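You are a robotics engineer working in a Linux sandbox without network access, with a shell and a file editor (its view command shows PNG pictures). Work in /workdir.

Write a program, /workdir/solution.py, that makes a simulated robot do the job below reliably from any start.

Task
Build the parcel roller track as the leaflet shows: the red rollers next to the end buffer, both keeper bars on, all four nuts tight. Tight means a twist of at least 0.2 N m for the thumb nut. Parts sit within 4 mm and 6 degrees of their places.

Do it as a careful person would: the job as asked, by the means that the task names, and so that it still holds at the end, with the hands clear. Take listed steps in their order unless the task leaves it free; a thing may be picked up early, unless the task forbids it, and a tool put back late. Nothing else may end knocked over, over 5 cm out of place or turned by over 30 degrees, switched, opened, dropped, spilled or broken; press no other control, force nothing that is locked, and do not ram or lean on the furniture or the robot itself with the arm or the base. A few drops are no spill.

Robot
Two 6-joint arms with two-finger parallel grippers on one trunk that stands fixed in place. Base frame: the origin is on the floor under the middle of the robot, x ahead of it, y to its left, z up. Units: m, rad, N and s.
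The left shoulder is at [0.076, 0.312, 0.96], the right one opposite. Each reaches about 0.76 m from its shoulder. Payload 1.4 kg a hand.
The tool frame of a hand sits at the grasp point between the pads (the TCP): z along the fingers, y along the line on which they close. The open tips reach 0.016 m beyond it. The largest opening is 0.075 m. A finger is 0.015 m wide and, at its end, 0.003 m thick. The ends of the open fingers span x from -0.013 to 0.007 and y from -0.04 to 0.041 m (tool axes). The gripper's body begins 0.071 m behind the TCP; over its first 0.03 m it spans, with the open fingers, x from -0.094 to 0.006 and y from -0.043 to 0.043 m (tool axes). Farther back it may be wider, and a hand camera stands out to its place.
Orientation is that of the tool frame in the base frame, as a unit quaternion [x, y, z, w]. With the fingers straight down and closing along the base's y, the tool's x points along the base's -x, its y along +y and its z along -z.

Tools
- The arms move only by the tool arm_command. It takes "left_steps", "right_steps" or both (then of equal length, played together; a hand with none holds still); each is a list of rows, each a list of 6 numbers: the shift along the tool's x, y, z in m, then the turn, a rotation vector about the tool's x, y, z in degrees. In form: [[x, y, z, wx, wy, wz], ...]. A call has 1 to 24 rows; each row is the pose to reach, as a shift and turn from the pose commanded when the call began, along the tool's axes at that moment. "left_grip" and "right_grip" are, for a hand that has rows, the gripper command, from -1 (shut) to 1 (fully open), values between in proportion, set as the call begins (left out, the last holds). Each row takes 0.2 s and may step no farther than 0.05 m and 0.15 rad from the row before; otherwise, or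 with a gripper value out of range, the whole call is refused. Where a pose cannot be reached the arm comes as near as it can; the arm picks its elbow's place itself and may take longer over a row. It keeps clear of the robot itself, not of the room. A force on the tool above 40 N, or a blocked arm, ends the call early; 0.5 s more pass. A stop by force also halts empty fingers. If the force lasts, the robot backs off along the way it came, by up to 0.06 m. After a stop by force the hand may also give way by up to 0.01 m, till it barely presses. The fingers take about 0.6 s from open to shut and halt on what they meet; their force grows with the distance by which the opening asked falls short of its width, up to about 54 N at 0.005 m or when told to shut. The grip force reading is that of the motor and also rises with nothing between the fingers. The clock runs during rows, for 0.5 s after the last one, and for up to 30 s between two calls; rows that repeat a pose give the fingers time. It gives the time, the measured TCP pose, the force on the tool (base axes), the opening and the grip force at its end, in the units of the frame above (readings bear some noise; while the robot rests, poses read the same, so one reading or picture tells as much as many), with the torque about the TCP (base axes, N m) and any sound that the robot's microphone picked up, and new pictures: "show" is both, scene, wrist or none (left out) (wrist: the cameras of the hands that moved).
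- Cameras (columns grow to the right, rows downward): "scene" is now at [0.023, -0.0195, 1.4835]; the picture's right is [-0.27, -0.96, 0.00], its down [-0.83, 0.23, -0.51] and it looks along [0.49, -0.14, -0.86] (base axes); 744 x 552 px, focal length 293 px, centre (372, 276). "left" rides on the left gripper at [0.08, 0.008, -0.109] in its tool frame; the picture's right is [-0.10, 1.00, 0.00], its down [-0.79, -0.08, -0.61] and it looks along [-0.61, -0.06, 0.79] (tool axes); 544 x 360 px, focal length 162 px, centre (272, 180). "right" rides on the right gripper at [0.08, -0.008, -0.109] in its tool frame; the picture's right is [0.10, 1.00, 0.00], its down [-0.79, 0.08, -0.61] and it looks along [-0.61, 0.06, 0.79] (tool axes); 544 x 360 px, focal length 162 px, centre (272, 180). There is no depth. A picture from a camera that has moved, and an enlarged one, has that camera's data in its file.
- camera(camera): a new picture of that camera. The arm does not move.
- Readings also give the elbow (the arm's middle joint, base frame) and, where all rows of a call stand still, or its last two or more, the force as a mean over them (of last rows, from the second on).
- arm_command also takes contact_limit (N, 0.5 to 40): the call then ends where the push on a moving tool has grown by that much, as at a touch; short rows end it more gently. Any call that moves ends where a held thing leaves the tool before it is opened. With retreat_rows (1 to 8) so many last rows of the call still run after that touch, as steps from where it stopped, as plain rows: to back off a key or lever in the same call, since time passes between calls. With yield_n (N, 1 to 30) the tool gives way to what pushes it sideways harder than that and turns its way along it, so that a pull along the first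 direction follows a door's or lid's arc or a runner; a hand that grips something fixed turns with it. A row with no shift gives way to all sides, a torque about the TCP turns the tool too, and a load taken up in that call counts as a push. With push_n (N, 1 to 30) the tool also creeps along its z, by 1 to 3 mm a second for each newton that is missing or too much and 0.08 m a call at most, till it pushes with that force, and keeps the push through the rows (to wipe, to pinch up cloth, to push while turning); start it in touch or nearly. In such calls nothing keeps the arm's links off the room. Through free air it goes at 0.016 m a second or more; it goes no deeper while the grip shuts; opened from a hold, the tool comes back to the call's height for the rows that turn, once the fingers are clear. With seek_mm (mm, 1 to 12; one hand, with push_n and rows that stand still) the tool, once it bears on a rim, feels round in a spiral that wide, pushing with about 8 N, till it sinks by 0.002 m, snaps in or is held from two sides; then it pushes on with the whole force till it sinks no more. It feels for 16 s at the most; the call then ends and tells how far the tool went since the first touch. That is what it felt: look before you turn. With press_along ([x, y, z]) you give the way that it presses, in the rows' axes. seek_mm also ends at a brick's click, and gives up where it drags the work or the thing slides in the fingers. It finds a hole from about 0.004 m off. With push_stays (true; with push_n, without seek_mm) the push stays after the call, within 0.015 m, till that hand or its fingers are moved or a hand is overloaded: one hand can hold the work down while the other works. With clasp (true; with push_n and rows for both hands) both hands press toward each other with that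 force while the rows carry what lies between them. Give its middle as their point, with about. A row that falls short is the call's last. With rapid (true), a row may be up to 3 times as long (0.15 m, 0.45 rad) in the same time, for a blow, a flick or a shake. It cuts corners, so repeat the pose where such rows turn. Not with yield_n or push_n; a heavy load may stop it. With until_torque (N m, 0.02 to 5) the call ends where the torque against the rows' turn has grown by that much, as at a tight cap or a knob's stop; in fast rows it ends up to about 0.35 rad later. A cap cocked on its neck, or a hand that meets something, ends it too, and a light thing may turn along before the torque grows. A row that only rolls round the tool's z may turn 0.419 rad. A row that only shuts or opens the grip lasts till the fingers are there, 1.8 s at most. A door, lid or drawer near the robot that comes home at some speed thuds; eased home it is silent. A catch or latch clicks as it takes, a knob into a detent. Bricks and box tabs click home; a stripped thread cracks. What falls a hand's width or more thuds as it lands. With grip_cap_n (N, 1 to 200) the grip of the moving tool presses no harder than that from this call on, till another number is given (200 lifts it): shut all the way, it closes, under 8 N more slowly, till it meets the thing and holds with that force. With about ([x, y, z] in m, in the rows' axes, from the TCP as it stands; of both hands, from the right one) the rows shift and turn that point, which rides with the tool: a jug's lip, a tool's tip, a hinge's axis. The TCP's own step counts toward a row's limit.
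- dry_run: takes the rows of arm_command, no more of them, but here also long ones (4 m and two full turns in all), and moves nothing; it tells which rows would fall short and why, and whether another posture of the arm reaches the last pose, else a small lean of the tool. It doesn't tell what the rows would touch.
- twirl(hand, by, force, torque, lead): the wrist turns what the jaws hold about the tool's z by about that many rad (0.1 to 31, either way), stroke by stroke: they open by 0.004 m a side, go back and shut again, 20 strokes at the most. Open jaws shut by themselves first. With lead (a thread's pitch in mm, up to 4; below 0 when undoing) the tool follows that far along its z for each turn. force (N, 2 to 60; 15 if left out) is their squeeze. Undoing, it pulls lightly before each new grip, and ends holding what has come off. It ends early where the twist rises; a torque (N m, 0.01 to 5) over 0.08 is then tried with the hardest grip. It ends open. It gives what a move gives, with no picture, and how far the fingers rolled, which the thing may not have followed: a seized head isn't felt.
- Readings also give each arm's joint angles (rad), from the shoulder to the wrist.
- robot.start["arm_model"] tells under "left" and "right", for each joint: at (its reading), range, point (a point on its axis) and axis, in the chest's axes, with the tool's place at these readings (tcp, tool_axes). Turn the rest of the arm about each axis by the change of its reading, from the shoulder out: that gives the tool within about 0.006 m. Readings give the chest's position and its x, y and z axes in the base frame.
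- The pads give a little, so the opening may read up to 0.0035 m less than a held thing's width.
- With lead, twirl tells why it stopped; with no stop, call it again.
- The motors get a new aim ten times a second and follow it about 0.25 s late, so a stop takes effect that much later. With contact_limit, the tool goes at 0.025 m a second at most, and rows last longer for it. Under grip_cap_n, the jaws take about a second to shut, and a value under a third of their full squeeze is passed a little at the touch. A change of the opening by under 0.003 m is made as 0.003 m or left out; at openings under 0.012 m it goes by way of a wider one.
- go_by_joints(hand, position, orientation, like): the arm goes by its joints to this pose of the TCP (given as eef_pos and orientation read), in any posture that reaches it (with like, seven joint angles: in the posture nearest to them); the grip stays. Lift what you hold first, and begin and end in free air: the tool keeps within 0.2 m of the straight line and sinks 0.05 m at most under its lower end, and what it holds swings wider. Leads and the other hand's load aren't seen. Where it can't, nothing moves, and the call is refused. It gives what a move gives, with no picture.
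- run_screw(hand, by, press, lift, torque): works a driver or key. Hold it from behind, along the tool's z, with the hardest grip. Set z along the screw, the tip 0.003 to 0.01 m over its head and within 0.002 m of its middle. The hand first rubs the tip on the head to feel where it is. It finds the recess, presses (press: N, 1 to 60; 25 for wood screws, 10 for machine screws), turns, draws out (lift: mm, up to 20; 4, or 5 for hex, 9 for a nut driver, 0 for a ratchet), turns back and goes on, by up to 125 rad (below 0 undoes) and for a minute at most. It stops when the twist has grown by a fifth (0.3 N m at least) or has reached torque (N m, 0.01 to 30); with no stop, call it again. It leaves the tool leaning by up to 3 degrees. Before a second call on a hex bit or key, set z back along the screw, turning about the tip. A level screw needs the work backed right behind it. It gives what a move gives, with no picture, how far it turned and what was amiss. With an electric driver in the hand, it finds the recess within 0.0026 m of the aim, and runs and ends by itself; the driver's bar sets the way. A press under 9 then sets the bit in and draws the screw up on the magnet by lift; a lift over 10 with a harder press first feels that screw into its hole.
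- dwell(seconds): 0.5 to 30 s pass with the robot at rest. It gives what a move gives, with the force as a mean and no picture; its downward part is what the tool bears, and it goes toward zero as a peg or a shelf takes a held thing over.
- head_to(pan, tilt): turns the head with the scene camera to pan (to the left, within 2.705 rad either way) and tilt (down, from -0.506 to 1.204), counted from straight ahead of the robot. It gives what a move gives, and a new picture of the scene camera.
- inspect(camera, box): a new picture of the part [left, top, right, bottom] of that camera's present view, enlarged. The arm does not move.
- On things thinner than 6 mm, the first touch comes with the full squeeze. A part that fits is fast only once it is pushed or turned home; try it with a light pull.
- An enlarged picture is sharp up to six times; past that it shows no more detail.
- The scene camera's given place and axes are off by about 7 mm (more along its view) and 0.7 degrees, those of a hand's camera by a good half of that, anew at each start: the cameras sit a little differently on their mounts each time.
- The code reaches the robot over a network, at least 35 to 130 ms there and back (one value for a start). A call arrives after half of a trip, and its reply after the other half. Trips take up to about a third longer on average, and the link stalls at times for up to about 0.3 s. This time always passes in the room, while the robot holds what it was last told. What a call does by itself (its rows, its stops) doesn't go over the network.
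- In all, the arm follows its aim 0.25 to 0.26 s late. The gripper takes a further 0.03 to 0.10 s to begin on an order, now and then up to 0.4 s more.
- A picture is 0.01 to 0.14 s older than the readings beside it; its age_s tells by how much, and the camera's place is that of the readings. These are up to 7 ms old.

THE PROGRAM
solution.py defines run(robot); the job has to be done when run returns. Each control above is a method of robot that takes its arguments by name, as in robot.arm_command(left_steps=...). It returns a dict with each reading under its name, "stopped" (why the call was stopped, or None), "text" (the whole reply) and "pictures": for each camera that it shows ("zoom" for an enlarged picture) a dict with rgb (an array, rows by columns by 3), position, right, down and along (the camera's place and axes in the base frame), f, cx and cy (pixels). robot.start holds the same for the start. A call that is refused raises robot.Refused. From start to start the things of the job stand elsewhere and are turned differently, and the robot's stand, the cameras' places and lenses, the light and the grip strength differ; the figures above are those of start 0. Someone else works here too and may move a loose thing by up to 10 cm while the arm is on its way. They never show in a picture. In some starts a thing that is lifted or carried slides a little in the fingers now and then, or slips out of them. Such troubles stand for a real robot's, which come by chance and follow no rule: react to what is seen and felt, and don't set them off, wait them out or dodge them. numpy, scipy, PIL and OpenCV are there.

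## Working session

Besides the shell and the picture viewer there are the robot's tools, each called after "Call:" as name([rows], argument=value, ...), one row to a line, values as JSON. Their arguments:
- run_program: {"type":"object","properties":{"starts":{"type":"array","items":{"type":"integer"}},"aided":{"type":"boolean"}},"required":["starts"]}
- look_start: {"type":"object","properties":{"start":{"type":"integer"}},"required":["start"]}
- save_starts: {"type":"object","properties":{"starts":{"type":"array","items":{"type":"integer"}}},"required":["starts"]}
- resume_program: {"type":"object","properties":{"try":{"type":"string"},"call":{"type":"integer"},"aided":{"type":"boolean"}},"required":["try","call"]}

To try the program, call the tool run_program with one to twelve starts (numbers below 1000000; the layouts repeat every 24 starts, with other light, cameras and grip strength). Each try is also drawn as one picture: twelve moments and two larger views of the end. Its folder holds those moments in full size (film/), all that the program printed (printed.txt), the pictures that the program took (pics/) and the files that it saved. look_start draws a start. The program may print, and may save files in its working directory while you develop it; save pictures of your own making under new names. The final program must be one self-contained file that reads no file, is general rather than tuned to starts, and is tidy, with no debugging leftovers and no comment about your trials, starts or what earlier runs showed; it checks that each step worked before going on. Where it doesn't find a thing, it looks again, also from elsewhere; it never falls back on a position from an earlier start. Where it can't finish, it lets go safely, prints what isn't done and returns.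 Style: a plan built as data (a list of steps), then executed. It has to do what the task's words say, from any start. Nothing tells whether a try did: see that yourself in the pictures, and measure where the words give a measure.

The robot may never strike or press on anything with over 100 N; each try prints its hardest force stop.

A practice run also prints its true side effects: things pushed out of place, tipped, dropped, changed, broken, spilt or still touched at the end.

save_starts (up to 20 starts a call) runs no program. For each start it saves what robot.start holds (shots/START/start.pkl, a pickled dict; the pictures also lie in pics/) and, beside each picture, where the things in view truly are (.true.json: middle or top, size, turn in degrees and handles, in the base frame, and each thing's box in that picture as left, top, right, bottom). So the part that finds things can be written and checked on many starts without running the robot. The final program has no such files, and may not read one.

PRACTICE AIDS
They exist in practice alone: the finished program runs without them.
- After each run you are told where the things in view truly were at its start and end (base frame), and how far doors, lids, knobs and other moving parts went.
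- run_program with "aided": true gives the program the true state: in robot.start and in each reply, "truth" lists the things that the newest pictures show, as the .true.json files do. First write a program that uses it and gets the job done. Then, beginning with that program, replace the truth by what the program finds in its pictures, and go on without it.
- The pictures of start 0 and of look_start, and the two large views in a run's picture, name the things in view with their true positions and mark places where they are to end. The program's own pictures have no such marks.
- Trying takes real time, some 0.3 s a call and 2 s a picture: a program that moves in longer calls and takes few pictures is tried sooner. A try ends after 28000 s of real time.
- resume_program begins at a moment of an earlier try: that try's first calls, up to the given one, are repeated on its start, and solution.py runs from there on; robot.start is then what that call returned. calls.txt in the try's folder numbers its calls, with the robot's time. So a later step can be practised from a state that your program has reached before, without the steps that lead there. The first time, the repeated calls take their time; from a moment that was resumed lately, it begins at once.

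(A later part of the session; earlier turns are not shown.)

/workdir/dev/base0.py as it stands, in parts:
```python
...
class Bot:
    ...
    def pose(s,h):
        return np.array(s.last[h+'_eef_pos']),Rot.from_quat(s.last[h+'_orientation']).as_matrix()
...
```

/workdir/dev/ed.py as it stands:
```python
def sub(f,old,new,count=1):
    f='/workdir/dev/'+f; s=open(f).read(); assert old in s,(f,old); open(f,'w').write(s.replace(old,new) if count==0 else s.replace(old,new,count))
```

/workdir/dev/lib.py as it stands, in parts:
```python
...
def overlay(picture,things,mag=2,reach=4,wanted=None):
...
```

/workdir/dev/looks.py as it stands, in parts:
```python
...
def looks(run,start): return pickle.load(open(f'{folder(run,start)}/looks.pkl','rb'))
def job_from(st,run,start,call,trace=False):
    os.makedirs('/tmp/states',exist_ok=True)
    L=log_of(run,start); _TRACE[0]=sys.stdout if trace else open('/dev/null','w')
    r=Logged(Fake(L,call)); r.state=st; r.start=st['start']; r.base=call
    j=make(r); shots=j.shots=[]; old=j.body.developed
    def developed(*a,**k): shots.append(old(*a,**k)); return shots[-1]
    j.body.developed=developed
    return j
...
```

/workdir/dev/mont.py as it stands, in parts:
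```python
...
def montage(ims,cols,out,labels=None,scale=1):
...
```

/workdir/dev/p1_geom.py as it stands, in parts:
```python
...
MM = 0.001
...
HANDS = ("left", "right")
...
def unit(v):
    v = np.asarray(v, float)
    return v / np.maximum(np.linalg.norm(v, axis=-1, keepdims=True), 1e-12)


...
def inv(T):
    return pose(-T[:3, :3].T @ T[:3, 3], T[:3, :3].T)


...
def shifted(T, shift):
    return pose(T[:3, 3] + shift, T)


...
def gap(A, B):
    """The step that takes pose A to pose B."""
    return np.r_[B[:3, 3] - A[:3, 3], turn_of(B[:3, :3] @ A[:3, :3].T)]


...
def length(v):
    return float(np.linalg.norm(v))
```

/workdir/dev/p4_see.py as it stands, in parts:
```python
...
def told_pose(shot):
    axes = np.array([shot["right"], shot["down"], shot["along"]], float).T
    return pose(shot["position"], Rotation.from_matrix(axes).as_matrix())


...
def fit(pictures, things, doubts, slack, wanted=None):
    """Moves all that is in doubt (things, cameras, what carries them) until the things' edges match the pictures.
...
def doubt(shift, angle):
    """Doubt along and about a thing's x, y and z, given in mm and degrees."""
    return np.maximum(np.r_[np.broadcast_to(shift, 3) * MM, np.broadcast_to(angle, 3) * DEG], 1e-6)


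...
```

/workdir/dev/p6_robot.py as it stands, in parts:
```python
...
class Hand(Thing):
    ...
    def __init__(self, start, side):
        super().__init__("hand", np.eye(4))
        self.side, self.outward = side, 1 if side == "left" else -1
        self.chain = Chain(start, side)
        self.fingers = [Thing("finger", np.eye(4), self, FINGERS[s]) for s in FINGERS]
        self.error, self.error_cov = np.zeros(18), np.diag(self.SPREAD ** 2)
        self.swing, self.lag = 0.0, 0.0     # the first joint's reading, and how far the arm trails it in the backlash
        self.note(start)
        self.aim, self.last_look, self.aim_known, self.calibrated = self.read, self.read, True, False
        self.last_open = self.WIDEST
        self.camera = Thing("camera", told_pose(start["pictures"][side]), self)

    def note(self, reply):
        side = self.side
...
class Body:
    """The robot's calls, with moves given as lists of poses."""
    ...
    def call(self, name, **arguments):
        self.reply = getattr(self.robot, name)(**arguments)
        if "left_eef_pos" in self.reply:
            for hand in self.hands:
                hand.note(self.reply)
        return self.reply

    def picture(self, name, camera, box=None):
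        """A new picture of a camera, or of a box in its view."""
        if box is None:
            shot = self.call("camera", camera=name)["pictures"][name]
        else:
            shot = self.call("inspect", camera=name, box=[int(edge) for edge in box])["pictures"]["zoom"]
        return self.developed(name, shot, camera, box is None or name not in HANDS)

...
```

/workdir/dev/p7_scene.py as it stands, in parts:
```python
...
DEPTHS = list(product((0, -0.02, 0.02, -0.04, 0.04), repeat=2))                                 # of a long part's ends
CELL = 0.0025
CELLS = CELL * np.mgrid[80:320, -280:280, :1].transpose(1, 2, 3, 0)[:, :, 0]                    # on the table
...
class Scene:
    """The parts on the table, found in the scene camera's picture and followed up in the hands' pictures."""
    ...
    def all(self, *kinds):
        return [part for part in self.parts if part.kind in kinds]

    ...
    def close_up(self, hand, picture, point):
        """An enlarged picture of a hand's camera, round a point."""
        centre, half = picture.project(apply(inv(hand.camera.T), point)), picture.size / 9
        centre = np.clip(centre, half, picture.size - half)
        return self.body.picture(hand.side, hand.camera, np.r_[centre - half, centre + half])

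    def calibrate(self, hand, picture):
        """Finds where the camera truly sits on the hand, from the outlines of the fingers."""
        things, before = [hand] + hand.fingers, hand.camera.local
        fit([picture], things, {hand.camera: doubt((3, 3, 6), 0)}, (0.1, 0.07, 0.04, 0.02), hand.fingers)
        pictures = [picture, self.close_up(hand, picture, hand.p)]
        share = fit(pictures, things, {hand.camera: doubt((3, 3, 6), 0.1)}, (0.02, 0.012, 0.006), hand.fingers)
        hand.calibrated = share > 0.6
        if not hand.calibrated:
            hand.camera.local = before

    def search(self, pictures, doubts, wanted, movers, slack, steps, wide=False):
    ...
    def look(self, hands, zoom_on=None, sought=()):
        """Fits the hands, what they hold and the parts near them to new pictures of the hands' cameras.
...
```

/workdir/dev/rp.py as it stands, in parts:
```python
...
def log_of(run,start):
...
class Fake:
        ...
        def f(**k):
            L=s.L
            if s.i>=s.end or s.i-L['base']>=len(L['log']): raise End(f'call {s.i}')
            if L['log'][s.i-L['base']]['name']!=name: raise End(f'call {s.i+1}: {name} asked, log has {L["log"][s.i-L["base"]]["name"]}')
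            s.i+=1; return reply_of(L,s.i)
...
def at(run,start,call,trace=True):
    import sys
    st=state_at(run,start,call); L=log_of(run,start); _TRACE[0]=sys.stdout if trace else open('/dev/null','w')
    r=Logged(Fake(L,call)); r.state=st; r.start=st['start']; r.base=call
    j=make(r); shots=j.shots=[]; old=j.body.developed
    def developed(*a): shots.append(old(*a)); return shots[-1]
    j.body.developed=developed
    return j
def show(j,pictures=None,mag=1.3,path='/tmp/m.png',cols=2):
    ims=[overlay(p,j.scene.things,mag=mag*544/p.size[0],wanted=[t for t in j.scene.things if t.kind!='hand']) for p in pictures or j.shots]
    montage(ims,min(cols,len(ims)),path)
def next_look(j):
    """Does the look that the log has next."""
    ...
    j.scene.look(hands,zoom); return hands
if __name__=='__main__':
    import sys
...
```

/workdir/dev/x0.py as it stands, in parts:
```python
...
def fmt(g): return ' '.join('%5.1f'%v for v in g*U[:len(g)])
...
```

```bash
cd /workdir/dev; export OMP_NUM_THREADS=1 OPENBLAS_NUM_THREADS=1; head -4 ../runs/035_start96/trace.txt | cut -c1-500; awk '/MARK thumb nut 2/{f=1} f' ../runs/035_start96/trace.txt | head -14 | cut -c1-400; python3 t_att.py 35
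```

```text
   0    0.0 MARK find the parts
   3    3.3 survey missing [] frame(0.534 -0.112 0.740 -90) rack(0.560 0.262 0.740 -100) rack(0.625 -0.468 0.740 103) bar(0.411 -0.098 0.748 86) bar(0.352 -0.083 0.748 87) buffer(0.676 -0.297 0.765 -170) nut(0.445 -0.409 0.749 131) nut(0.380 -0.407 0.749 130) nut(0.402 0.255 0.749 42) nut(0.389 0.170 0.749 7) | load 
   3    3.3 MARK steel roller into slot 6
   3    3.3 take steel(0.610 -0.402 0.764 103) right tilt 30
 396  536.1 MARK thumb nut 2 on and tight
 396  536.1 take nut(0.380 -0.406 0.749 130) right tilt 10
 400  542.1   look r[ -1.4   0.2   0.0   0.1  -0.1   0.3] frame 47/97 rack 19/72 bar 158/182 bar 101/109
 400  542.1 TROUBLE the nut is not where it was (2 of 49 edge points)
 400  542.1 MARK free hands
 402  544.8 survey missing [] frame(0.482 -0.111 0.740 -90) rack(0.556 0.261 0.740 -100) rack(0.619 -0.471 0.740 104) buffer(0.676 -0.297 0.765 -170) nut(0.380 -0.407 0.749 130) nut(0.445 -0.409 0.749 131) nut(0.389 0.170 0.749 7) | load ste ste red ste ste ste red ste bar bar nut
 402  544.8 take nut(0.380 -0.407 0.749 130) right tilt 10
 405  550.1   look r[ -0.7  -0.7   0.3  -0.0  -0.0  -0.0] frame 43/104 bar 147/171 bar 103/110 rack 20/75
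 405  550.1 TROUBLE the nut is not where it was (2 of 51 edge points)
 405  550.1 MARK free hands
 407  552.8 survey missing [] frame(0.482 -0.111 0.740 -90) rack(0.556 0.261 0.740 -100) rack(0.619 -0.471 0.740 104) buffer(0.676 -0.297 0.765 -170) nut(0.381 -0.407 0.749 130) nut(0.445 -0.409 0.749 131) nut(0.389 0.170 0.749 7) | load ste ste red ste ste ste red ste bar bar nut
 407  552.8 take nut(0.381 -0.407 0.749 130) right tilt 10
 410  558.6   look r[  0.1   0.1   0.5   0.1   0.0   0.0] frame 43/105 bar 155/172 bar 102/111 rack 23/66
 410  558.6 TROUBLE the nut is not where it was (2 of 51 edge points)
near keeper bar 1 3 1 1 1 2 1 1 1 1 1 1  mean dur 32
far keeper bar 2 2 2 3 1 3 3 1 2 1 1 2  mean dur 32
thumb nut 1 on and tight 2 5 1 2 2 8 3 1 2 2 2 2  mean dur 218
thumb nut 2 on and tight 1 3 1 1 3 1 9 1 -1!!!!!! 3 2 2  mean dur 196
thumb nut 3 on and tight 5 6 3 8 5 5 2 5 5 6!! 5  mean dur 257
thumb nut 4 on and tight 3 5 5 3 1 1! 12! 2 1 2 4  mean dur 230
end buffer 2 1 1 3 1 4 1 2 1 2 4  mean dur 35
035_start105 thumb nut 1 on and tight
       3.2  -3.6  23.0 |   1.2   0.8  23.8
      -0.3  -0.2  15.4 |   1.1  -1.0  12.0 |   0.4   0.9  23.3
       1.8  -1.2  19.2 |   0.9   0.3  27.1
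      -0.1  -0.1  15.5 |   0.4  -1.6  12.7 |   2.1  -0.5  25.3
      -0.1   1.0  16.1 |   1.3  -1.6  11.5 |   1.2  -2.0  11.5 |   1.2  -1.1  27.4
       1.9  -0.6  15.8 |   2.4  -1.7  13.1 |   1.9  -0.0  26.9
      -0.8   0.0  15.5 |  -0.4  -0.5  12.3 |   0.3   1.0  22.1
       1.1  -0.7  19.8 |   2.0  -1.6   9.0 |   0.9  -1.6   5.1
035_start106 thumb nut 2 on and tight
      -0.8  -1.3  14.2 |   0.1   0.4  26.2
       1.3   1.1  16.6 |  -1.4   0.4  25.2
       2.6  -0.1  17.5 |   1.8   1.3  26.8
      -1.0  -0.3  14.8 |   0.1   0.1  11.0 |   0.0   0.1  10.5 |   1.7   1.0  25.2
       1.1  -0.6  18.7 |   0.8  -0.6  11.7 |   0.7  -0.4  11.3 |  -1.1   0.4  25.7
       2.2   1.7  16.9 |  -2.1   0.2  25.0
      -0.3   0.5  15.9 |   2.1   1.4  12.0 |   2.2   1.3  11.5 |   0.7   1.2  24.0
       1.2   0.0  20.2 |   1.8  -0.1  11.8 |   1.5   0.4  11.3 |  -1.4   0.4  25.2
       2.1   1.2  17.3 |   1.2  -0.0   5.3
035_start101 thumb nut 3 on and tight
       1.0   0.0  19.9 |   2.7  -0.7  12.9 |   1.1  -0.6  24.0
       1.2  -0.2  22.2 |   3.6  -1.6  13.1 |   1.1   0.3  24.2
       0.5  -0.6  19.6 |   1.5  -0.9  13.1 |   1.9  -1.1  29.5
      -0.1  -0.5  18.5 |   2.9  -1.4  12.7 |   0.9  -0.6  24.3
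      -0.7   0.1  19.4 |   2.2  -0.7  12.4 |   2.4  -1.4  31.2
      -1.4   0.4  15.3 |  -0.1   0.1  10.6 |  -0.2   0.9   5.3
035_start103 thumb nut 3 on and tight
      -0.3   0.8  16.9 |   0.1  -0.2  11.1 |   0.3   0.1  10.6 |   1.1  -0.5  23.7
       1.1  -0.2  18.5 |   1.5  -1.6  12.6 |   0.5  -0.8  24.7
       1.5  -1.5  21.3 |   1.1  -1.1  27.4
       1.6  -1.0  19.0 |   3.2  -1.9  11.9 |   3.5  -1.4  11.5 |   1.7  -0.3  24.2
       0.4   0.2  18.8 |   1.5  -0.5  10.6 |   1.4  -0.7  10.2 |   2.5  -1.0  30.6
      -0.2  -0.2  15.7 |   0.1  -0.1  11.4 |   0.1  -0.1  10.6 |   1.9   0.1  29.9
       0.6   1.4  16.9 |   2.7  -2.0  12.6 |   2.1  -1.8  25.6
      -1.1   0.4  16.1 |   1.4  -0.1  10.5 |   1.7  -0.9   5.1
035_start98 thumb nut 3 on and tight
       3.0   1.0  23.3 |  -2.3   1.6  19.8
      -0.7  -4.0  17.2 |  -1.4  -1.3  21.4
       1.8  -0.4  17.0 |  -3.2   0.6   9.0 |   0.5   0.2   9.1 |  -1.7   1.1  21.2
       1.0  -0.6  14.2 |  -0.7  -0.6  11.0 |   0.1  -0.1  11.1 |  -2.9  -0.2  14.3
       0.9  -2.1  20.5 |  -0.8   0.2   8.2 |   0.9   0.2   8.6 |   2.6  -0.8  27.7
      -3.6  -0.1  13.4 |  -3.7  -0.3  20.0
035_start106 thumb nut 4 on and tight
       0.9  -0.0  19.0 |   1.3  -0.3  12.0 |   1.0   1.0  25.0
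       2.6   1.6  22.4 |   0.8   1.3  25.0
      -0.0  -0.0  19.2 |  -0.0  -0.1  12.1 |  -0.4   0.5  26.1
       3.6   0.7  21.6 |   1.3   1.4  24.1
      -0.6   1.0  16.7 |   2.9  -0.5  12.9 |   1.1   0.9  28.2
       2.1   1.4  20.0 |   4.0   2.0  13.1 |   0.3   0.6  28.9
       2.2   1.0  16.6 |   2.9   1.3  12.8 |   1.3   1.5  24.4
      -1.6   0.5  15.4 |   2.8   0.2  14.0 |   1.1   0.8  27.4
       0.7   0.8  18.5 |   2.6   0.8  12.2 |   0.2   0.9  24.6
       1.8   2.1  20.4 |   2.2   0.4  12.3
      -2.3   2.5  19.3
      -1.0   0.9  17.5 |   0.0  -0.7   5.5
```

```bash
cd /workdir/dev; export OMP_NUM_THREADS=1 OPENBLAS_NUM_THREADS=1; grep -E " r\[|MARK" ../runs/035_start96/trace.txt | awk '$1>150 && $1<401' | cut -c1-260; python3 rp.py 35:96:399 35:96:404
```

```text
 154  184.6   look r[ -1.8   0.3   2.8  -0.2   0.2  -0.0] frame 235/263 rack 149/156 bar 0/0
 157  186.0   look r[  0.5   0.1   0.1   0.1   0.1   0.2] frame 241/275 red 150/155 rack 239/261 bar 0/0
 162  193.6   look r[  0.8   2.5  -0.3  -0.1  -0.3   0.2] frame 331/396 red 133/159[ -0.3  -2.2   0.7  -0.6  -0.5  -1.0] rack 116/145[ -0.5  -1.7   0.0   0.0   0.0   0.5] steel 89/124 bar 0/0 bar 0/0
 169  199.1   look r[  0.3  -1.8  -1.4   0.1   0.1  -0.2] frame 323/398 red 134/153 rack 147/176 bar 0/0 bar 0/0
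 169  199.1 MARK red roller into slot 8
 172  202.5   look r[  0.1   1.1  -0.1  -0.2   0.1  -0.1] frame 201/220 rack 212/213
 175  203.8   look r[  0.6  -0.2   0.3   0.1   0.1  -0.1] frame 168/197 rack 338/352 red 157/165
 180  210.7   look r[  1.5   0.1  -0.5   0.1  -0.1   0.6] frame 282/342 red 84/114 rack 192/223[ -1.9  -0.6  -0.0  -0.0  -0.0   0.8] red 102/147[ -0.7  -1.2   1.4  -1.2   0.0  -1.6] bar 0/0 bar 0/0
 189  218.1   look r[  0.2  -0.3  -1.1   0.0   0.0  -0.1] frame 291/355 rack 216/254 red 134/150 bar 0/0 bar 0/0
 189  218.1 MARK clear the table before the frame
 193  223.0   look l[  0.4   2.0  -2.2   0.6  -0.3   0.4] r[  1.7  -9.7   2.9  -0.1  -0.7  -0.8] frame 495/605[ -2.0   2.1  -0.0  -0.0  -0.0  -0.6] rack 0/0 rack 3/14 bar 139/158 bar 232/236
 197  225.7   look l[  0.0  -0.8   0.2   0.2   0.2  -0.2] r[  1.2  -0.8   2.1  -0.3   0.2  -0.1] frame 352/427 rack 0/0 rack 0/0 bar 160/168 bar 185/185
 204  233.6   look l[ -1.1   0.4   1.4   0.1   0.1   0.2] r[  0.9  -1.7   3.0   0.0  -0.1   0.5] frame 437/534 rack 0/4 rack 29/33 bar 188/207 bar 94/107[ -2.5   1.0   1.1   0.4  -0.6  -0.3]
 212  239.4   look l[  0.1   0.4  -1.3  -0.0   0.1   0.1] r[  0.9  -1.0  -0.1  -0.0  -0.0  -0.2] frame 411/495 rack 0/6 rack 32/38 bar 172/190 bar 164/168
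 212  239.4 MARK near keeper bar
 216  242.2   look l[  0.1  -1.7  -0.2  -0.3  -0.2  -0.0] r[ -2.3   1.5  -3.9   0.2   0.3   0.1] frame 384/466 rack 27/29[ -1.5   0.3  -0.0   0.0  -0.0   0.5] rack 35/64 bar 195/196 bar 205/211
 220  244.1   look l[  0.7  -1.1   0.2  -0.0  -0.0   0.2] r[  0.3   0.3   1.0   0.1  -0.3  -0.1] frame 467/550 rack 0/2 rack 13/13[ -0.4   1.5  -0.0  -0.0  -0.0  -0.4] bar 180/181 bar 212/226
 227  251.9   look l[  0.3  -0.1   0.0   0.1  -0.2   0.1] r[  1.6   0.2   2.0  -0.1  -0.1   0.1] frame 379/451 rack 48/54 rack 24/46 bar 87/89[ -0.6   1.9  -1.5   0.4  -0.7  -0.5] bar 150/162
 232  253.6   look l[ -0.8   0.8  -0.5   0.0   0.2  -0.2] r[ -0.5  -0.9  -0.5   0.2   0.1   0.1] frame 465/550 rack 49/55 rack 13/24 bar 260/291[ -0.1   0.4   1.2   0.4   0.4  -0.1] bar 470/502
 242  270.7   look l[  1.2  -0.6   0.5  -0.1  -0.3   0.2] r[  0.3   0.0   0.0  -0.3   0.1  -0.3] frame 380/432 rack 42/49 rack 24/49 bar 102/102 bar 146/151
 242  270.7 MARK draw the frame within reach
 246  273.4   look l[ -1.2   1.3   0.1   0.3   0.2  -0.3] r[ -0.5   0.5  -2.9  -0.1  -0.4   0.2] frame 431/500 rack 5/7 rack 0/0 bar 115/127 bar 147/158
 250  275.2   look l[  0.1   0.3   0.7  -0.1  -0.2   0.1] r[ -0.2  -0.2  -0.4  -0.1  -0.2  -0.1] frame 456/515 rack 7/7 rack 0/0 bar 125/134 bar 149/154
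 269  296.0   look l[ -0.2  -0.4  -2.0   0.1  -0.0  -0.1] r[ -2.2   0.4  -2.4  -0.1  -0.3  -0.4] frame 457/524[  2.1   1.1   0.0  -0.0   0.0   0.2] rack 3/3 rack 4/5 bar 115/121 bar 158/165[ -0.2   2.0   0.0   0.1   0.1  -0.5]
 269  296.0 MARK far keeper bar
 273  298.9   look l[ -1.1   0.4   1.3  -0.1   0.2  -0.1] r[  1.1  -0.7   2.4  -0.2   0.2   0.4] frame 427/499 rack 8/13 rack 18/20 bar 110/135 bar 176/180
 277  300.7   look l[  0.1   0.3   0.5  -0.0  -0.1   0.1] r[ -0.3  -0.6   0.5  -0.1   0.1  -0.1] frame 428/499 rack 4/6 rack 12/18 bar 98/121 bar 184/189
 283  307.1   look l[  0.3   0.8  -0.1   0.0   0.2   0.0] r[ -2.1  -3.1  -0.9   0.0   0.8   0.2] frame 385/438 rack 2/11 rack 0/1 bar 209/231 bar 72/79[ -0.2   2.9  -1.3  -0.2   0.1  -0.8]
 288  308.7   look l[ -0.0   0.0  -0.6   0.0   0.2  -0.0] r[  1.4   0.1   0.0   0.3   0.0   0.1] frame 458/528 rack 4/8 rack 11/18 bar 269/284 bar 247/294[  0.9  -0.1   0.1   0.2   0.2  -0.1]
 295  313.0   look l[  0.5   0.6   0.2   0.0  -0.0   0.2] r[  0.4  -0.2   0.9   0.0  -0.0   0.1] frame 415/492 rack 2/7 rack 15/18 bar 259/297 bar 246/305[  0.1  -0.1  -0.2  -0.4  -0.0   0.3]
 304  330.4   look l[ -0.3  -1.1  -1.4   0.0   0.2  -0.3] r[  0.3   0.5  -0.8  -0.1  -0.0  -0.0] frame 334/368 rack 7/15 rack 5/6 bar 200/214 bar 101/115
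 304  330.4 MARK thumb nut 1 on and tight
 396  536.1 MARK thumb nut 2 on and tight
 400  542.1   look r[ -1.4   0.2   0.0   0.1  -0.1   0.3] frame 47/97 rack 19/72 bar 158/182 bar 101/109
 400  542.1 MARK free handsTraceback (most recent call last):
  File "/workdir/dev/rp.py", line 72, in <module>
    run,start,call=map(int,spec.split(':')); j=at(run,start,call); next_look(j)
                                                                   ~~~~~~~~~^^^
  File "/workdir/dev/rp.py", line 66, in next_look
    if len(calls)>len(hands) and calls[len(hands)]['name']=='inspect' and hands[0].calibrated: zoom=min(j.scene.parts,key=lambda p:length(p.p-hands[0].p))
                                                                          ~~~~~^^^
IndexError: list index out of range
```

View /tmp/m.png

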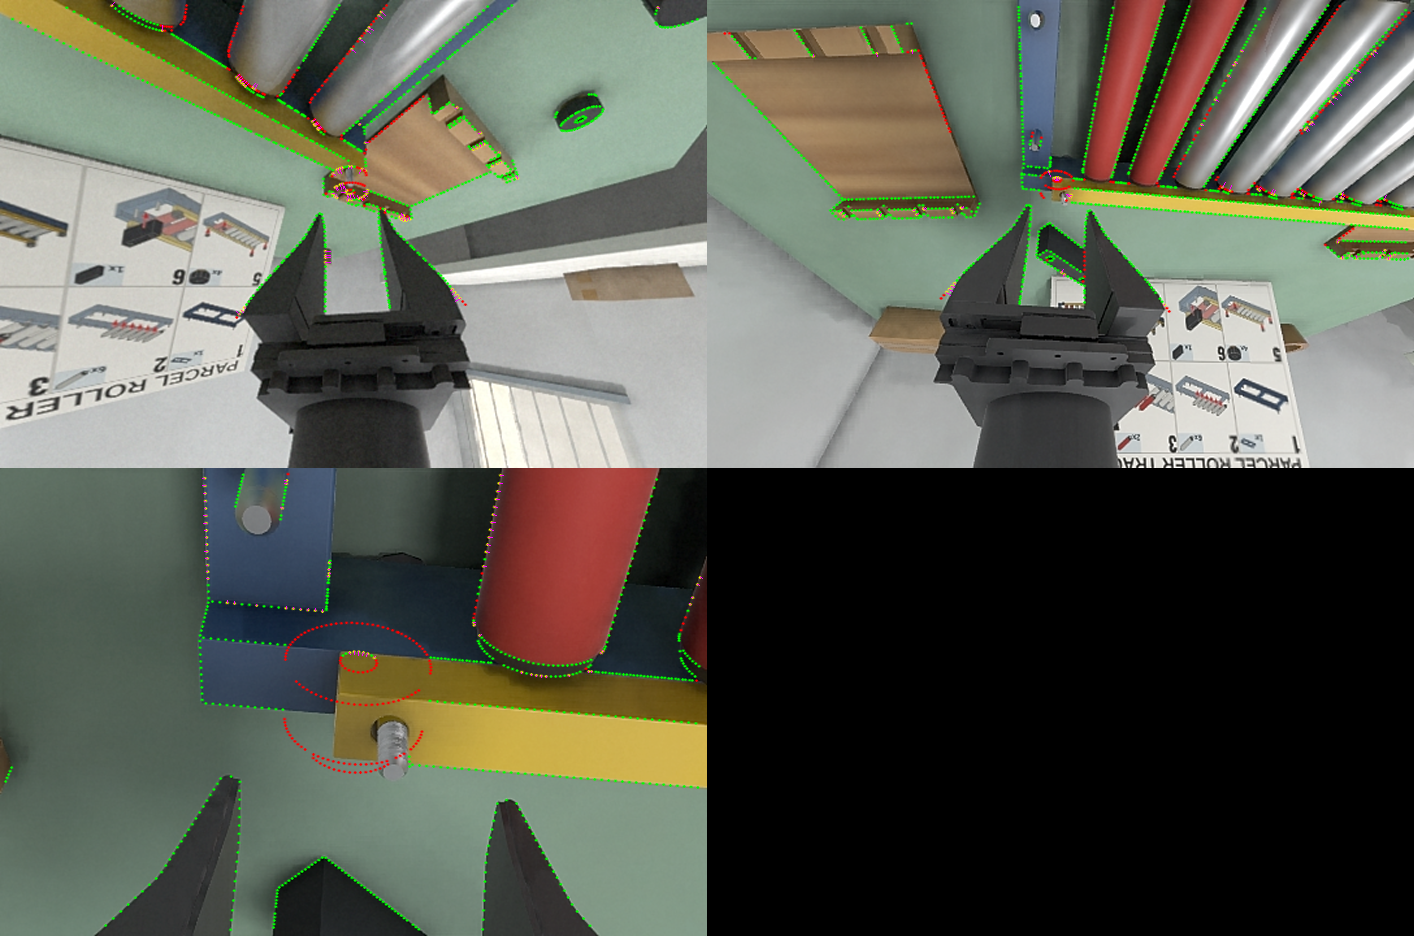

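```bash
cd /workdir/dev; export OMP_NUM_THREADS=1 OPENBLAS_NUM_THREADS=1; sed -n 396,408p ../runs/035_start96/calls.txt | cut -c1-120; python3 - <<'E'
from rp import *
L=log_of(35,96)
print([(i+1,c['name']) for i,c in enumerate(L['log'])][394:408])
j=at(35,96,399); print(j.body.robot._r.i)
next_look(j); show(j,mag=2)
E
```

```text
396 536.1 s arm_command
397 539.6 s arm_command
398 542.1 s arm_command
399 542.1 s camera
400 542.2 s inspect
401 544.8 s arm_command
402 544.9 s inspect
403 550.1 s arm_command
404 550.2 s camera
405 550.3 s inspect
406 552.8 s arm_command
407 552.8 s inspect
408 558.6 s arm_command
[(395, 'arm_command'), (396, 'arm_command'), (397, 'arm_command'), (398, 'arm_command'), (399, 'camera'), (400, 'inspect'), (401, 'arm_command'), (402, 'inspect'), (403, 'arm_command'), (404, 'camera'), (405, 'inspect'), (406, 'arm_command'), (407, 'inspect'), (408, 'arm_command')]
399Traceback (most recent call last):
  File "<stdin>", line 5, in <module>
  File "/workdir/dev/rp.py", line 66, in next_look
    if len(calls)>len(hands) and calls[len(hands)]['name']=='inspect' and hands[0].calibrated: zoom=min(j.scene.parts,key=lambda p:length(p.p-hands[0].p))
                                                                          ~~~~~^^^
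IndexError: list index out of range
```

```bash
cd /workdir/dev; export OMP_NUM_THREADS=1 OPENBLAS_NUM_THREADS=1; python3 - <<'E'
from rp import *
j=at(35,96,398); print([h.calibrated for h in j.hands], j.body.greens)
next_look(j); show(j,mag=1.6); print(j.body.greens)
E
```

```text
[np.True_, np.False_] {'scene': array([112., 133., 111.]), 'right': array([80., 95., 78.]), 'left': array([ 90., 107.,  92.])}
 400    0.0   look r[ -1.4   0.2   0.0   0.1  -0.1   0.3] frame 47/97 rack 19/72 bar 158/182 bar 101/109
{'scene': array([112., 133., 111.]), 'right': array([ 91., 109.,  89.]), 'left': array([ 90., 107.,  92.])}
```

View /tmp/m.png

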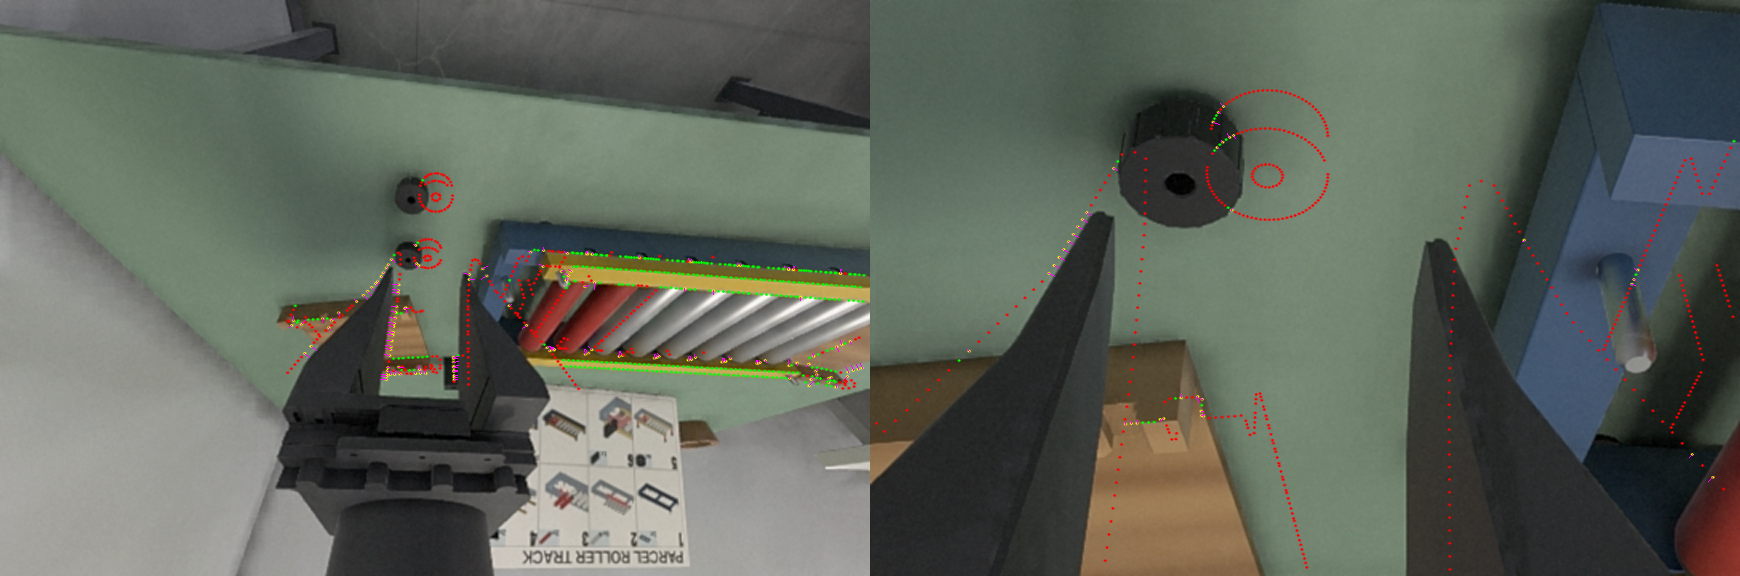

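```bash
cd /workdir/dev; export OMP_NUM_THREADS=1 OPENBLAS_NUM_THREADS=1; cat > t_cal.py <<'E'
from rp import *
from rp import _time
import sys
def first_look(run,s,side):
    L=log_of(run,s); return next(i for i,c in enumerate(L['log']) if c['name']=='camera' and c['args']['camera']==side)
def setup(run,s,side,call=None):
    L=log_of(run,s); i=call or first_look(run,s,side); f=Fake(L,i); b=Body(f); r=next(c['reply'] for c in L['log'][:i][::-1] if 'left_eef_pos' in c['reply'])
    h=b.hands[HANDS.index(side)]; h.note(r); sc=Scene(b); return sc,h,b.picture(side,h.camera)
if __name__=='__main__':
  for run,s in [(35,k) for k in range(96,108)]+[(34,k) for k in (75,79,80,81,82,83)]+[(32,k) for k in (48,49,50,52,53,54)]:
    for side in HANDS:
        sc,h,p=setup(run,s,side); a=h.camera.local; t=_time.time(); sc.calibrate(h,p)
        print(s,side[0],h.calibrated,'%.2f'%(sum(f.seen for f in h.fingers)/sum(f.sought for f in h.fingers)),fmt(gap(np.eye(4),inv(a)@h.camera.local)[:3]),'%.2fs'%(_time.time()-t),end='\n' if side=='right' else '    ')
E
python3 t_cal.py
```

```text
96 l True 0.83  -1.8   2.0   3.9 0.08s    96 r False 0.38   0.0   0.0   0.0 0.07s
97 l True 0.94  -3.9   2.2  -2.9 0.06s    97 r True 0.97   0.6   0.5 -11.9 0.07s
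98 l True 0.91   4.6  -0.5  -4.5 0.06s    98 r True 0.96  -4.0   1.8  -0.8 0.06s
99 l True 0.92   4.2  -1.0   7.3 0.06s    99 r True 0.93   0.6   0.2   5.0 0.06s
100 l True 0.89  -1.8   0.9  -3.0 0.11s    100 r True 0.70   1.5   0.2   6.3 0.10s
101 l True 0.92   2.6  -3.3   3.8 0.11s    101 r True 0.95  -2.3  -1.8   1.0 0.08s
102 l True 0.95  -0.5   3.2   1.3 0.08s    102 r True 0.96  -1.3  -4.8  12.3 0.07s
103 l True 0.94   1.4  -1.6   0.0 0.06s    103 r True 0.96   1.9  -1.2  -3.7 0.06s
104 l True 0.84   3.7  -1.7  -5.0 0.06s    104 r True 0.77  -2.2   0.8  11.9 0.06s
105 l True 0.97   2.5  -1.1  -3.6 0.06s    105 r True 0.91   2.0  -1.9   3.0 0.08s
106 l True 0.89   5.1   2.6   2.8 0.09s    106 r True 0.95   0.1   3.4  -0.2 0.12s
107 l True 0.94  -0.4   0.9  -9.7 0.12s    107 r True 0.96  -6.3  -2.9   5.2 0.09s
75 l True 0.90   2.3  -2.1  -1.9 0.09s    75 r True 0.96   1.4   1.1  -2.8 0.11s
79 l True 0.95  -1.2  -1.4  -8.7 0.08s    79 r True 0.95   3.5  -0.8   5.4 0.08s
80 l True 0.86   0.2   1.5  -6.8 0.07s    80 r True 0.90   2.4  -1.4  -1.4 0.07s
81 l True 0.93   2.6  -0.8   0.2 0.06s    81 r True 0.89  -5.4  -1.2   1.2 0.06s
82 l True 0.90  -0.7  -1.2   2.6 0.06s    82 r True 0.91  -3.3   0.5   0.3 0.07s
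83 l True 0.95   1.0   0.7   0.0 0.12s    83 r True 0.97  -4.9  -0.1   3.1 0.10s
48 l True 0.92  -0.1  -3.1  -4.9 0.11s    48 r True 0.83  -0.4  -3.0  -5.3 0.08s
49 l True 0.94  -1.3   2.5   3.1 0.08s    49 r True 0.95   1.5   0.4   3.8 0.07s
50 l True 0.95  -0.3  -2.4   1.1 0.07s    50 r True 0.97  -0.6  -4.5  -6.6 0.06s
52 l True 0.90   1.3  -0.9  -1.5 0.06s    52 r True 0.72   0.8  -1.3   2.6 0.06s
53 l True 0.93   1.3  -4.0   5.3 0.09s    53 r True 0.97   3.1   2.3  -0.7 0.11s
54 l True 0.92  -0.2  -2.6   4.2 0.10s    54 r True 0.94  -1.1  -0.3  -1.3 0.10s
```

```bash
cd /workdir/dev; export OMP_NUM_THREADS=1 OPENBLAS_NUM_THREADS=1; cat > e_tmp.py <<'E'
from ed import sub
f='p7_scene.py'
sub(f,'''        things, before = [hand] + hand.fingers, hand.camera.local
        fit([picture], things, {hand.camera: doubt((3, 3, 6), 0)}, (0.1, 0.07, 0.04, 0.02), hand.fingers)
        pictures = [picture, self.close_up(hand, picture, hand.p)]
        share = fit(pictures, things, {hand.camera: doubt((3, 3, 6), 0.1)}, (0.02, 0.012, 0.006), hand.fingers)
        hand.calibrated = share > 0.6
        if not hand.calibrated:
            hand.camera.local = before
''','''        things, camera, told = [hand] + hand.fingers, hand.camera, hand.camera.local
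        pictures, trials = [picture, self.close_up(hand, picture, hand.p)], []
        for shift in MOUNTS:
            camera.local = told @ pose(shift)
            fit([picture], things, {camera: doubt((4, 4, 8), 0)}, (0.1, 0.07, 0.04, 0.02), hand.fingers)
            share = fit(pictures, things, {camera: doubt((3, 3, 6), 0.1)}, (0.02, 0.012, 0.006), hand.fingers)
            trials.append((share, camera.local))
            if share > 0.88:
                break
        share, best = max(trials, key=first_of)
        hand.calibrated = share > 0.6
        camera.local = best if hand.calibrated else told
''')
sub(f,'''CELL = 0.0025''','''MOUNTS = sorted(product((0, -0.007, 0.007), (0, -0.007, 0.007), (0, -0.012, 0.012)), key=length)    # of a hand's camera
CELL = 0.0025''')
E
python3 e_tmp.py; python3 t_cal.py | grep -E "^(96|100|104|52|48) "; cat > t_cal2.py <<'E'
from t_cal import *
from rp import _time
rng=np.random.default_rng(0); bad=0; n=0; errs=[]
for run,s in [(35,k) for k in range(96,108)]+[(34,k) for k in (75,79,80,81,82,83)]+[(32,k) for k in (48,49,50,52,53,54)]:
    for side in HANDS:
        sc,h,p=setup(run,s,side); sc.calibrate(h,p); ref=h.camera.local
        for k in range(6):
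            sc,h,p=setup(run,s,side); d=rng.normal(size=3)*(6,6,12)*MM; h.camera.local=ref@pose(d); sc.calibrate(h,p); e=(inv(ref)@h.camera.local)[:3,3]; n+=1; errs.append(e)
            if not h.calibrated or length(e)>0.001: bad+=1; print(s,side,fmt(d),h.calibrated,fmt(e))
print(bad,n,np.median(np.abs(errs),0)/MM)
E
python3 t_cal2.py
```

```text
96 l True 0.88  -1.8   2.4   3.2 0.70s    96 r True 0.18   4.8  -7.0  -5.7 1.65s
100 l True 0.89  -1.8   0.9  -3.0 0.06s    100 r True 0.70   1.5   0.3   6.2 1.74s
104 l True 0.23   3.7  -1.6  -5.2 1.80s    104 r True 0.14  -2.2   0.3  13.1 1.68s
48 l True 0.92  -0.1  -3.1  -4.9 0.06s    48 r True 0.23  -0.4  -3.0  -5.3 1.67s
52 l True 0.90   1.3  -0.9  -1.5 0.07s    52 r True 0.18   0.8  -1.4   2.6 1.65s
100 right  -0.3   0.5 -17.8 True   0.3   7.1 -28.9
102 left  18.4  -0.5 -24.2 False  18.4  -0.5 -24.2
102 right  -5.8 -18.6 -13.7 False  -5.8 -18.6 -13.7
103 right  -1.3  -3.2 -35.2 False  -1.3  -3.2 -35.2
104 left -22.6   1.6  -0.3 False -22.6   1.6  -0.3
107 left   6.6  -1.9 -35.6 False   6.6  -1.9 -35.6
79 left  -1.5 -23.4   5.6 False  -1.5 -23.4   5.6
53 right   1.1   7.2 -15.2 True   1.2   6.1 -26.7
8 288 [0.0312 0.0254 0.0432]
```

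```bash
cd /workdir/dev; export OMP_NUM_THREADS=1 OPENBLAS_NUM_THREADS=1; cat > t_cal3.py <<'E'
from t_cal import *
ims=[]
for run,s,side,d in ((35,100,'right',(0,0,0)),(35,100,'right',(-0.3,0.5,-17.8)),(32,53,'right',(1.1,7.2,-15.2))):
    sc,h,p=setup(run,s,side); sc.calibrate(h,p); ref=h.camera.local
    sc,h,p=setup(run,s,side); h.camera.local=ref@pose(np.array(d)*MM); pics=[p]; old=sc.close_up; sc.close_up=lambda *a:(pics.append(old(*a)),pics[-1])[1]; sc.calibrate(h,p)
    print(fit(pics,[h]+h.fingers,{h.camera:doubt(0,0)},(0.006,),h.fingers),[(f.seen,f.sought) for f in h.fingers],fmt((inv(ref)@h.camera.local)[:3,3]))
    ims+=[overlay(q,[h]+h.fingers,mag=1.2,wanted=h.fingers) for q in pics]
montage(ims,2,'/tmp/m.png')
E
python3 t_cal3.py
```

```text
0.7142857142857143 [(np.int64(123), np.int64(132)), (np.int64(62), np.int64(127))]   0.1   0.1  -0.6
0.7088122605363985 [(np.int64(123), np.int64(133)), (np.int64(62), np.int64(128))]   0.0   0.1  -0.2
0.9689922480620154 [(np.int64(125), np.int64(131)), (np.int64(125), np.int64(127))]   0.0   0.1  -0.3
```

View /tmp/m.png

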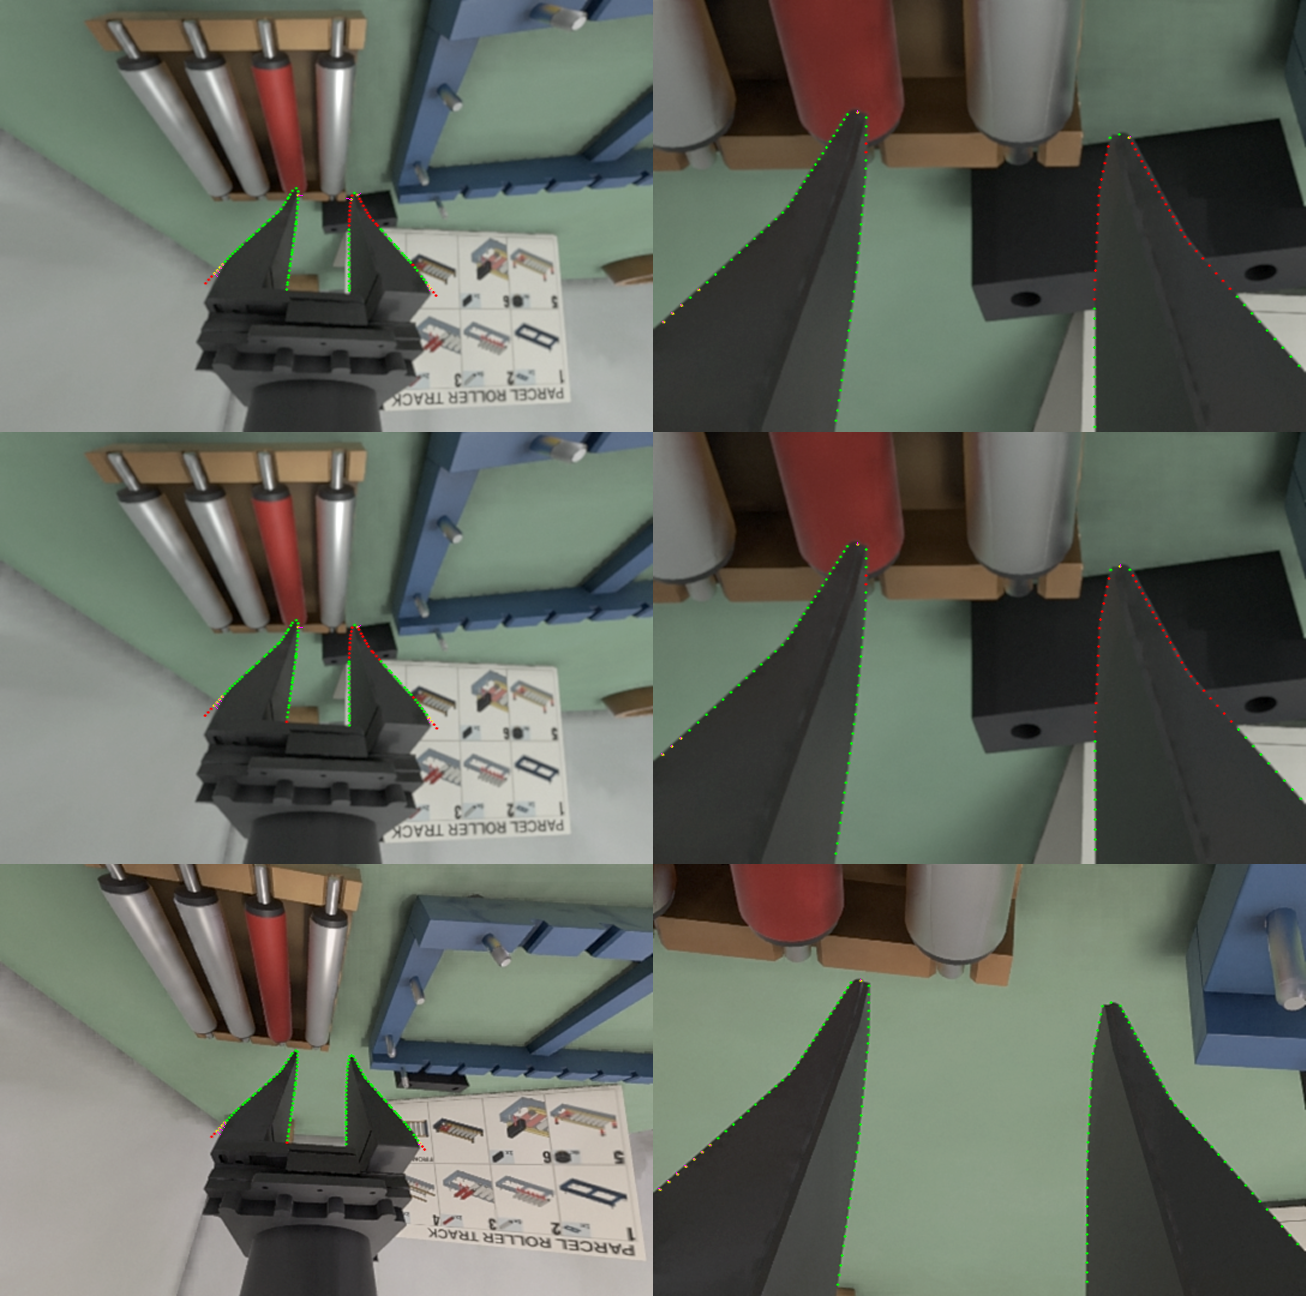

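```bash
cd /workdir/dev; export OMP_NUM_THREADS=1 OPENBLAS_NUM_THREADS=1; cat > e_tmp.py <<'E'
from ed import sub
f='p7_scene.py'
sub(f,'''        things, camera, told = [hand] + hand.fingers, hand.camera, hand.camera.local
        pictures, trials = [picture, self.close_up(hand, picture, hand.p)], []
        for shift in MOUNTS:
            camera.local = told @ pose(shift)
            fit([picture], things, {camera: doubt((4, 4, 8), 0)}, (0.1, 0.07, 0.04, 0.02), hand.fingers)
            share = fit(pictures, things, {camera: doubt((3, 3, 6), 0.1)}, (0.02, 0.012, 0.006), hand.fingers)
            trials.append((share, camera.local))
            if share > 0.88:
                break
        share, best = max(trials, key=first_of)
        hand.calibrated = share > 0.6
        camera.local = best if hand.calibrated else told
''','''        things, camera = [hand] + hand.fingers, hand.camera
        pictures = [picture, self.close_up(hand, picture, hand.p)]
        trials = [(0.6, camera.local)]
        for camera.local in [camera.local] + [hand.mount @ pose(shift) for shift in MOUNTS]:
            fit([picture], things, {camera: doubt((4, 4, 8), 0)}, (0.1, 0.07, 0.04, 0.02), hand.fingers)
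            share = fit(pictures, things, {camera: doubt((3, 3, 6), 0.1)}, (0.02, 0.012, 0.006), hand.fingers)
            trials.append((share, camera.local))
            hand.calibrated = share > 0.82
            if hand.calibrated:
                break
        camera.local = max(trials, key=first_of)[1]
''')
sub(f,"sorted(product((0, -0.007, 0.007), (0, -0.007, 0.007), (0, -0.012, 0.012)), key=length)    #","list(product((0, -0.007, 0.007), (0, -0.007, 0.007), (0.012, -0.012, 0)))              #")
sub('p6_robot.py','''told_pose(start["pictures"][side]), self)
''','''told_pose(start["pictures"][side]), self)
        self.mount = self.camera.local
''')
E
python3 e_tmp.py; python3 t_cal.py | grep -E "^(96|100|104|52|48) "; (python3 looks.py 35 96 97 98 99 100 101 > /tmp/l1.txt 2>&1 &); python3 looks.py 35 102 103 104 105 106 107; cat /tmp/l1.txt
```

```text
96 l True 0.83  -1.8   2.0   4.0 0.06s    96 r True 0.87   4.8  -7.0  -5.6 0.06s
100 l True 0.89  -1.8   0.9  -3.0 0.08s    100 r False 0.67   1.5   0.3   6.2 1.74s
104 l True 0.84   3.7  -1.7  -5.0 0.07s    104 r False 0.65  -2.2   0.3  13.1 1.81s
48 l True 0.92  -0.1  -3.1  -4.9 0.08s    48 r True 0.83  -0.4  -3.0  -5.3 0.08s
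52 l True 0.90   1.3  -0.9  -1.5 0.06s    52 r False 0.66   0.8  -1.4   2.6 1.99s
35 102 101
35 103 107
35 104 97
35 105 117
35 106 119
35 107 101
solution:2231: RuntimeWarning: invalid value encountered in arccos
```

```bash
cd /workdir/dev; export OMP_NUM_THREADS=1 OPENBLAS_NUM_THREADS=1; cat /tmp/l1.txt; cat > t_rob.py <<'E'
"""t_rob.py MM EVERY STARTS: logged looks of run 35 with the hand's predicted pose off by MM."""
from looks import *
from rp import _time
import collections
size,every=float(sys.argv[1]),int(sys.argv[2]); rng=np.random.default_rng(1); res=collections.defaultdict(list); T=0
for s in map(int,sys.argv[3:]):
    marks=log_of(35,s)['marks']
    for o in [o for o in looks(35,s) if o['kind']=='look'][s%every::every]:
        j=job_from(o['before'],35,s,o['call']); hands=[j.hands[i] for i in o['hands']]
        if not all(h.calibrated for h in hands): continue
        old=job_from(o['after'],35,s,o['end']); j=job_from(o['before'],35,s,o['call']); hands=[j.hands[i] for i in o['hands']]
        d=unit(rng.normal(size=3)*(1,1,0.5))*size*MM; h=hands[rng.integers(len(hands))]
        if len(hands)==2 and any(p.grips for p in j.scene.parts): d*=0.3
        h.local=shifted(h.local,d); t=_time.time()
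        j.scene.look(hands,None if o['zoom'] is None else j.scene.parts[o['zoom']]); T+=_time.time()-t
        e=max(length(old.hands[i].p-j.hands[i].p) for i in o['hands']); name=[m[1] for m in marks if m[0]<=o['call']][-1]
        res['roller' if 'roller' in name else 'nut' if 'nut' in name else 'buffer' if 'end buffer' in name else 'bar'].append(e>0.004+0.1*size*MM)
        if e>0.004+0.1*size*MM and os.environ.get('V'): print(s,o['call'],name,fmt(d),'%.1f'%(e/MM))
print(size,{k:'%d/%d'%(sum(v),len(v)) for k,v in res.items()},'%.2f s'%(T/sum(map(len,res.values()))))
E
(python3 t_rob.py 12 5 97 98 99 100 101 102 103 104 105 106 107 > /tmp/a.txt 2>&1 &); V=1 python3 t_rob.py 22 5 97 98 99 100 101 102 103 104 105 106 107 | tail -25; cat /tmp/a.txt
```

```text
solution:2231: RuntimeWarning: invalid value encountered in arccos
35 96 78
35 97 99
35 98 104
35 99 110
35 100 106
35 101 115
Still running in the background as job /tmp/bash_jobs.1000/eed194ce6127 (pid 4295).
```

```bash
tail -n 28 /tmp/bash_jobs.1000/eed194ce6127/stdout
```

```text
35 100 106
35 101 115
104 330 thumb nut 2 on and tight   9.7 -19.8  -0.1 20.4
104 413 thumb nut 2 on and tight   8.2  14.2  14.7 7.1
105 110 steel roller into slot 2 -17.0  12.8   5.6 12.6
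105 193 clear the table before the frame  -4.3  21.3   3.3 21.3
105 266 far keeper bar   6.7 -18.9   9.1 10.3
105 301 far keeper bar -16.3   1.2  14.8 6.6
105 324 thumb nut 1 on and tight -12.7 -17.1  -5.6 11.0
105 354 thumb nut 1 on and tight -14.4 -14.7   7.7 12.7
105 457 thumb nut 2 on and tight  18.1  11.6   4.8 9.2
105 575 thumb nut 3 on and tight   8.6 -20.2   1.2 6.6
105 635 thumb nut 3 on and tight  15.9 -14.7  -3.7 8.9
105 813 end buffer  13.5  15.8   7.1 7.7
106 221 far keeper bar   0.7 -22.0  -1.3 19.5
106 254 far keeper bar  -4.5 -19.1  -9.9 7.6
106 579 thumb nut 3 on and tight  15.3  15.1   4.7 21.3
107 140 red roller into slot 7   4.7 -16.0 -14.3 10.9
107 164 clear the table before the frame -16.1 -12.3  -8.6 23.0
107 198 clear the table before the frame -19.8  -6.6   7.0 9.1
107 222 draw the frame within reach -19.7  -2.2  -9.6 20.9
107 271 far keeper bar  -7.4 -20.7   0.5 19.8
107 440 thumb nut 2 on and tight   8.5 -15.6  12.9 6.5
107 472 thumb nut 3 on and tight -16.2  12.0  -8.8 12.2
107 581 thumb nut 4 on and tight   3.7  20.8  -6.0 7.4
107 681 thumb nut 4 on and tight -15.6  15.1   3.4 6.2
22.0 {'roller': '6/66', 'bar': '14/42', 'nut': '38/107', 'buffer': '2/12'} 2.61 s
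12.0 {'roller': '0/66', 'bar': '5/42', 'nut': '13/107', 'buffer': '0/12'} 1.13 s
```

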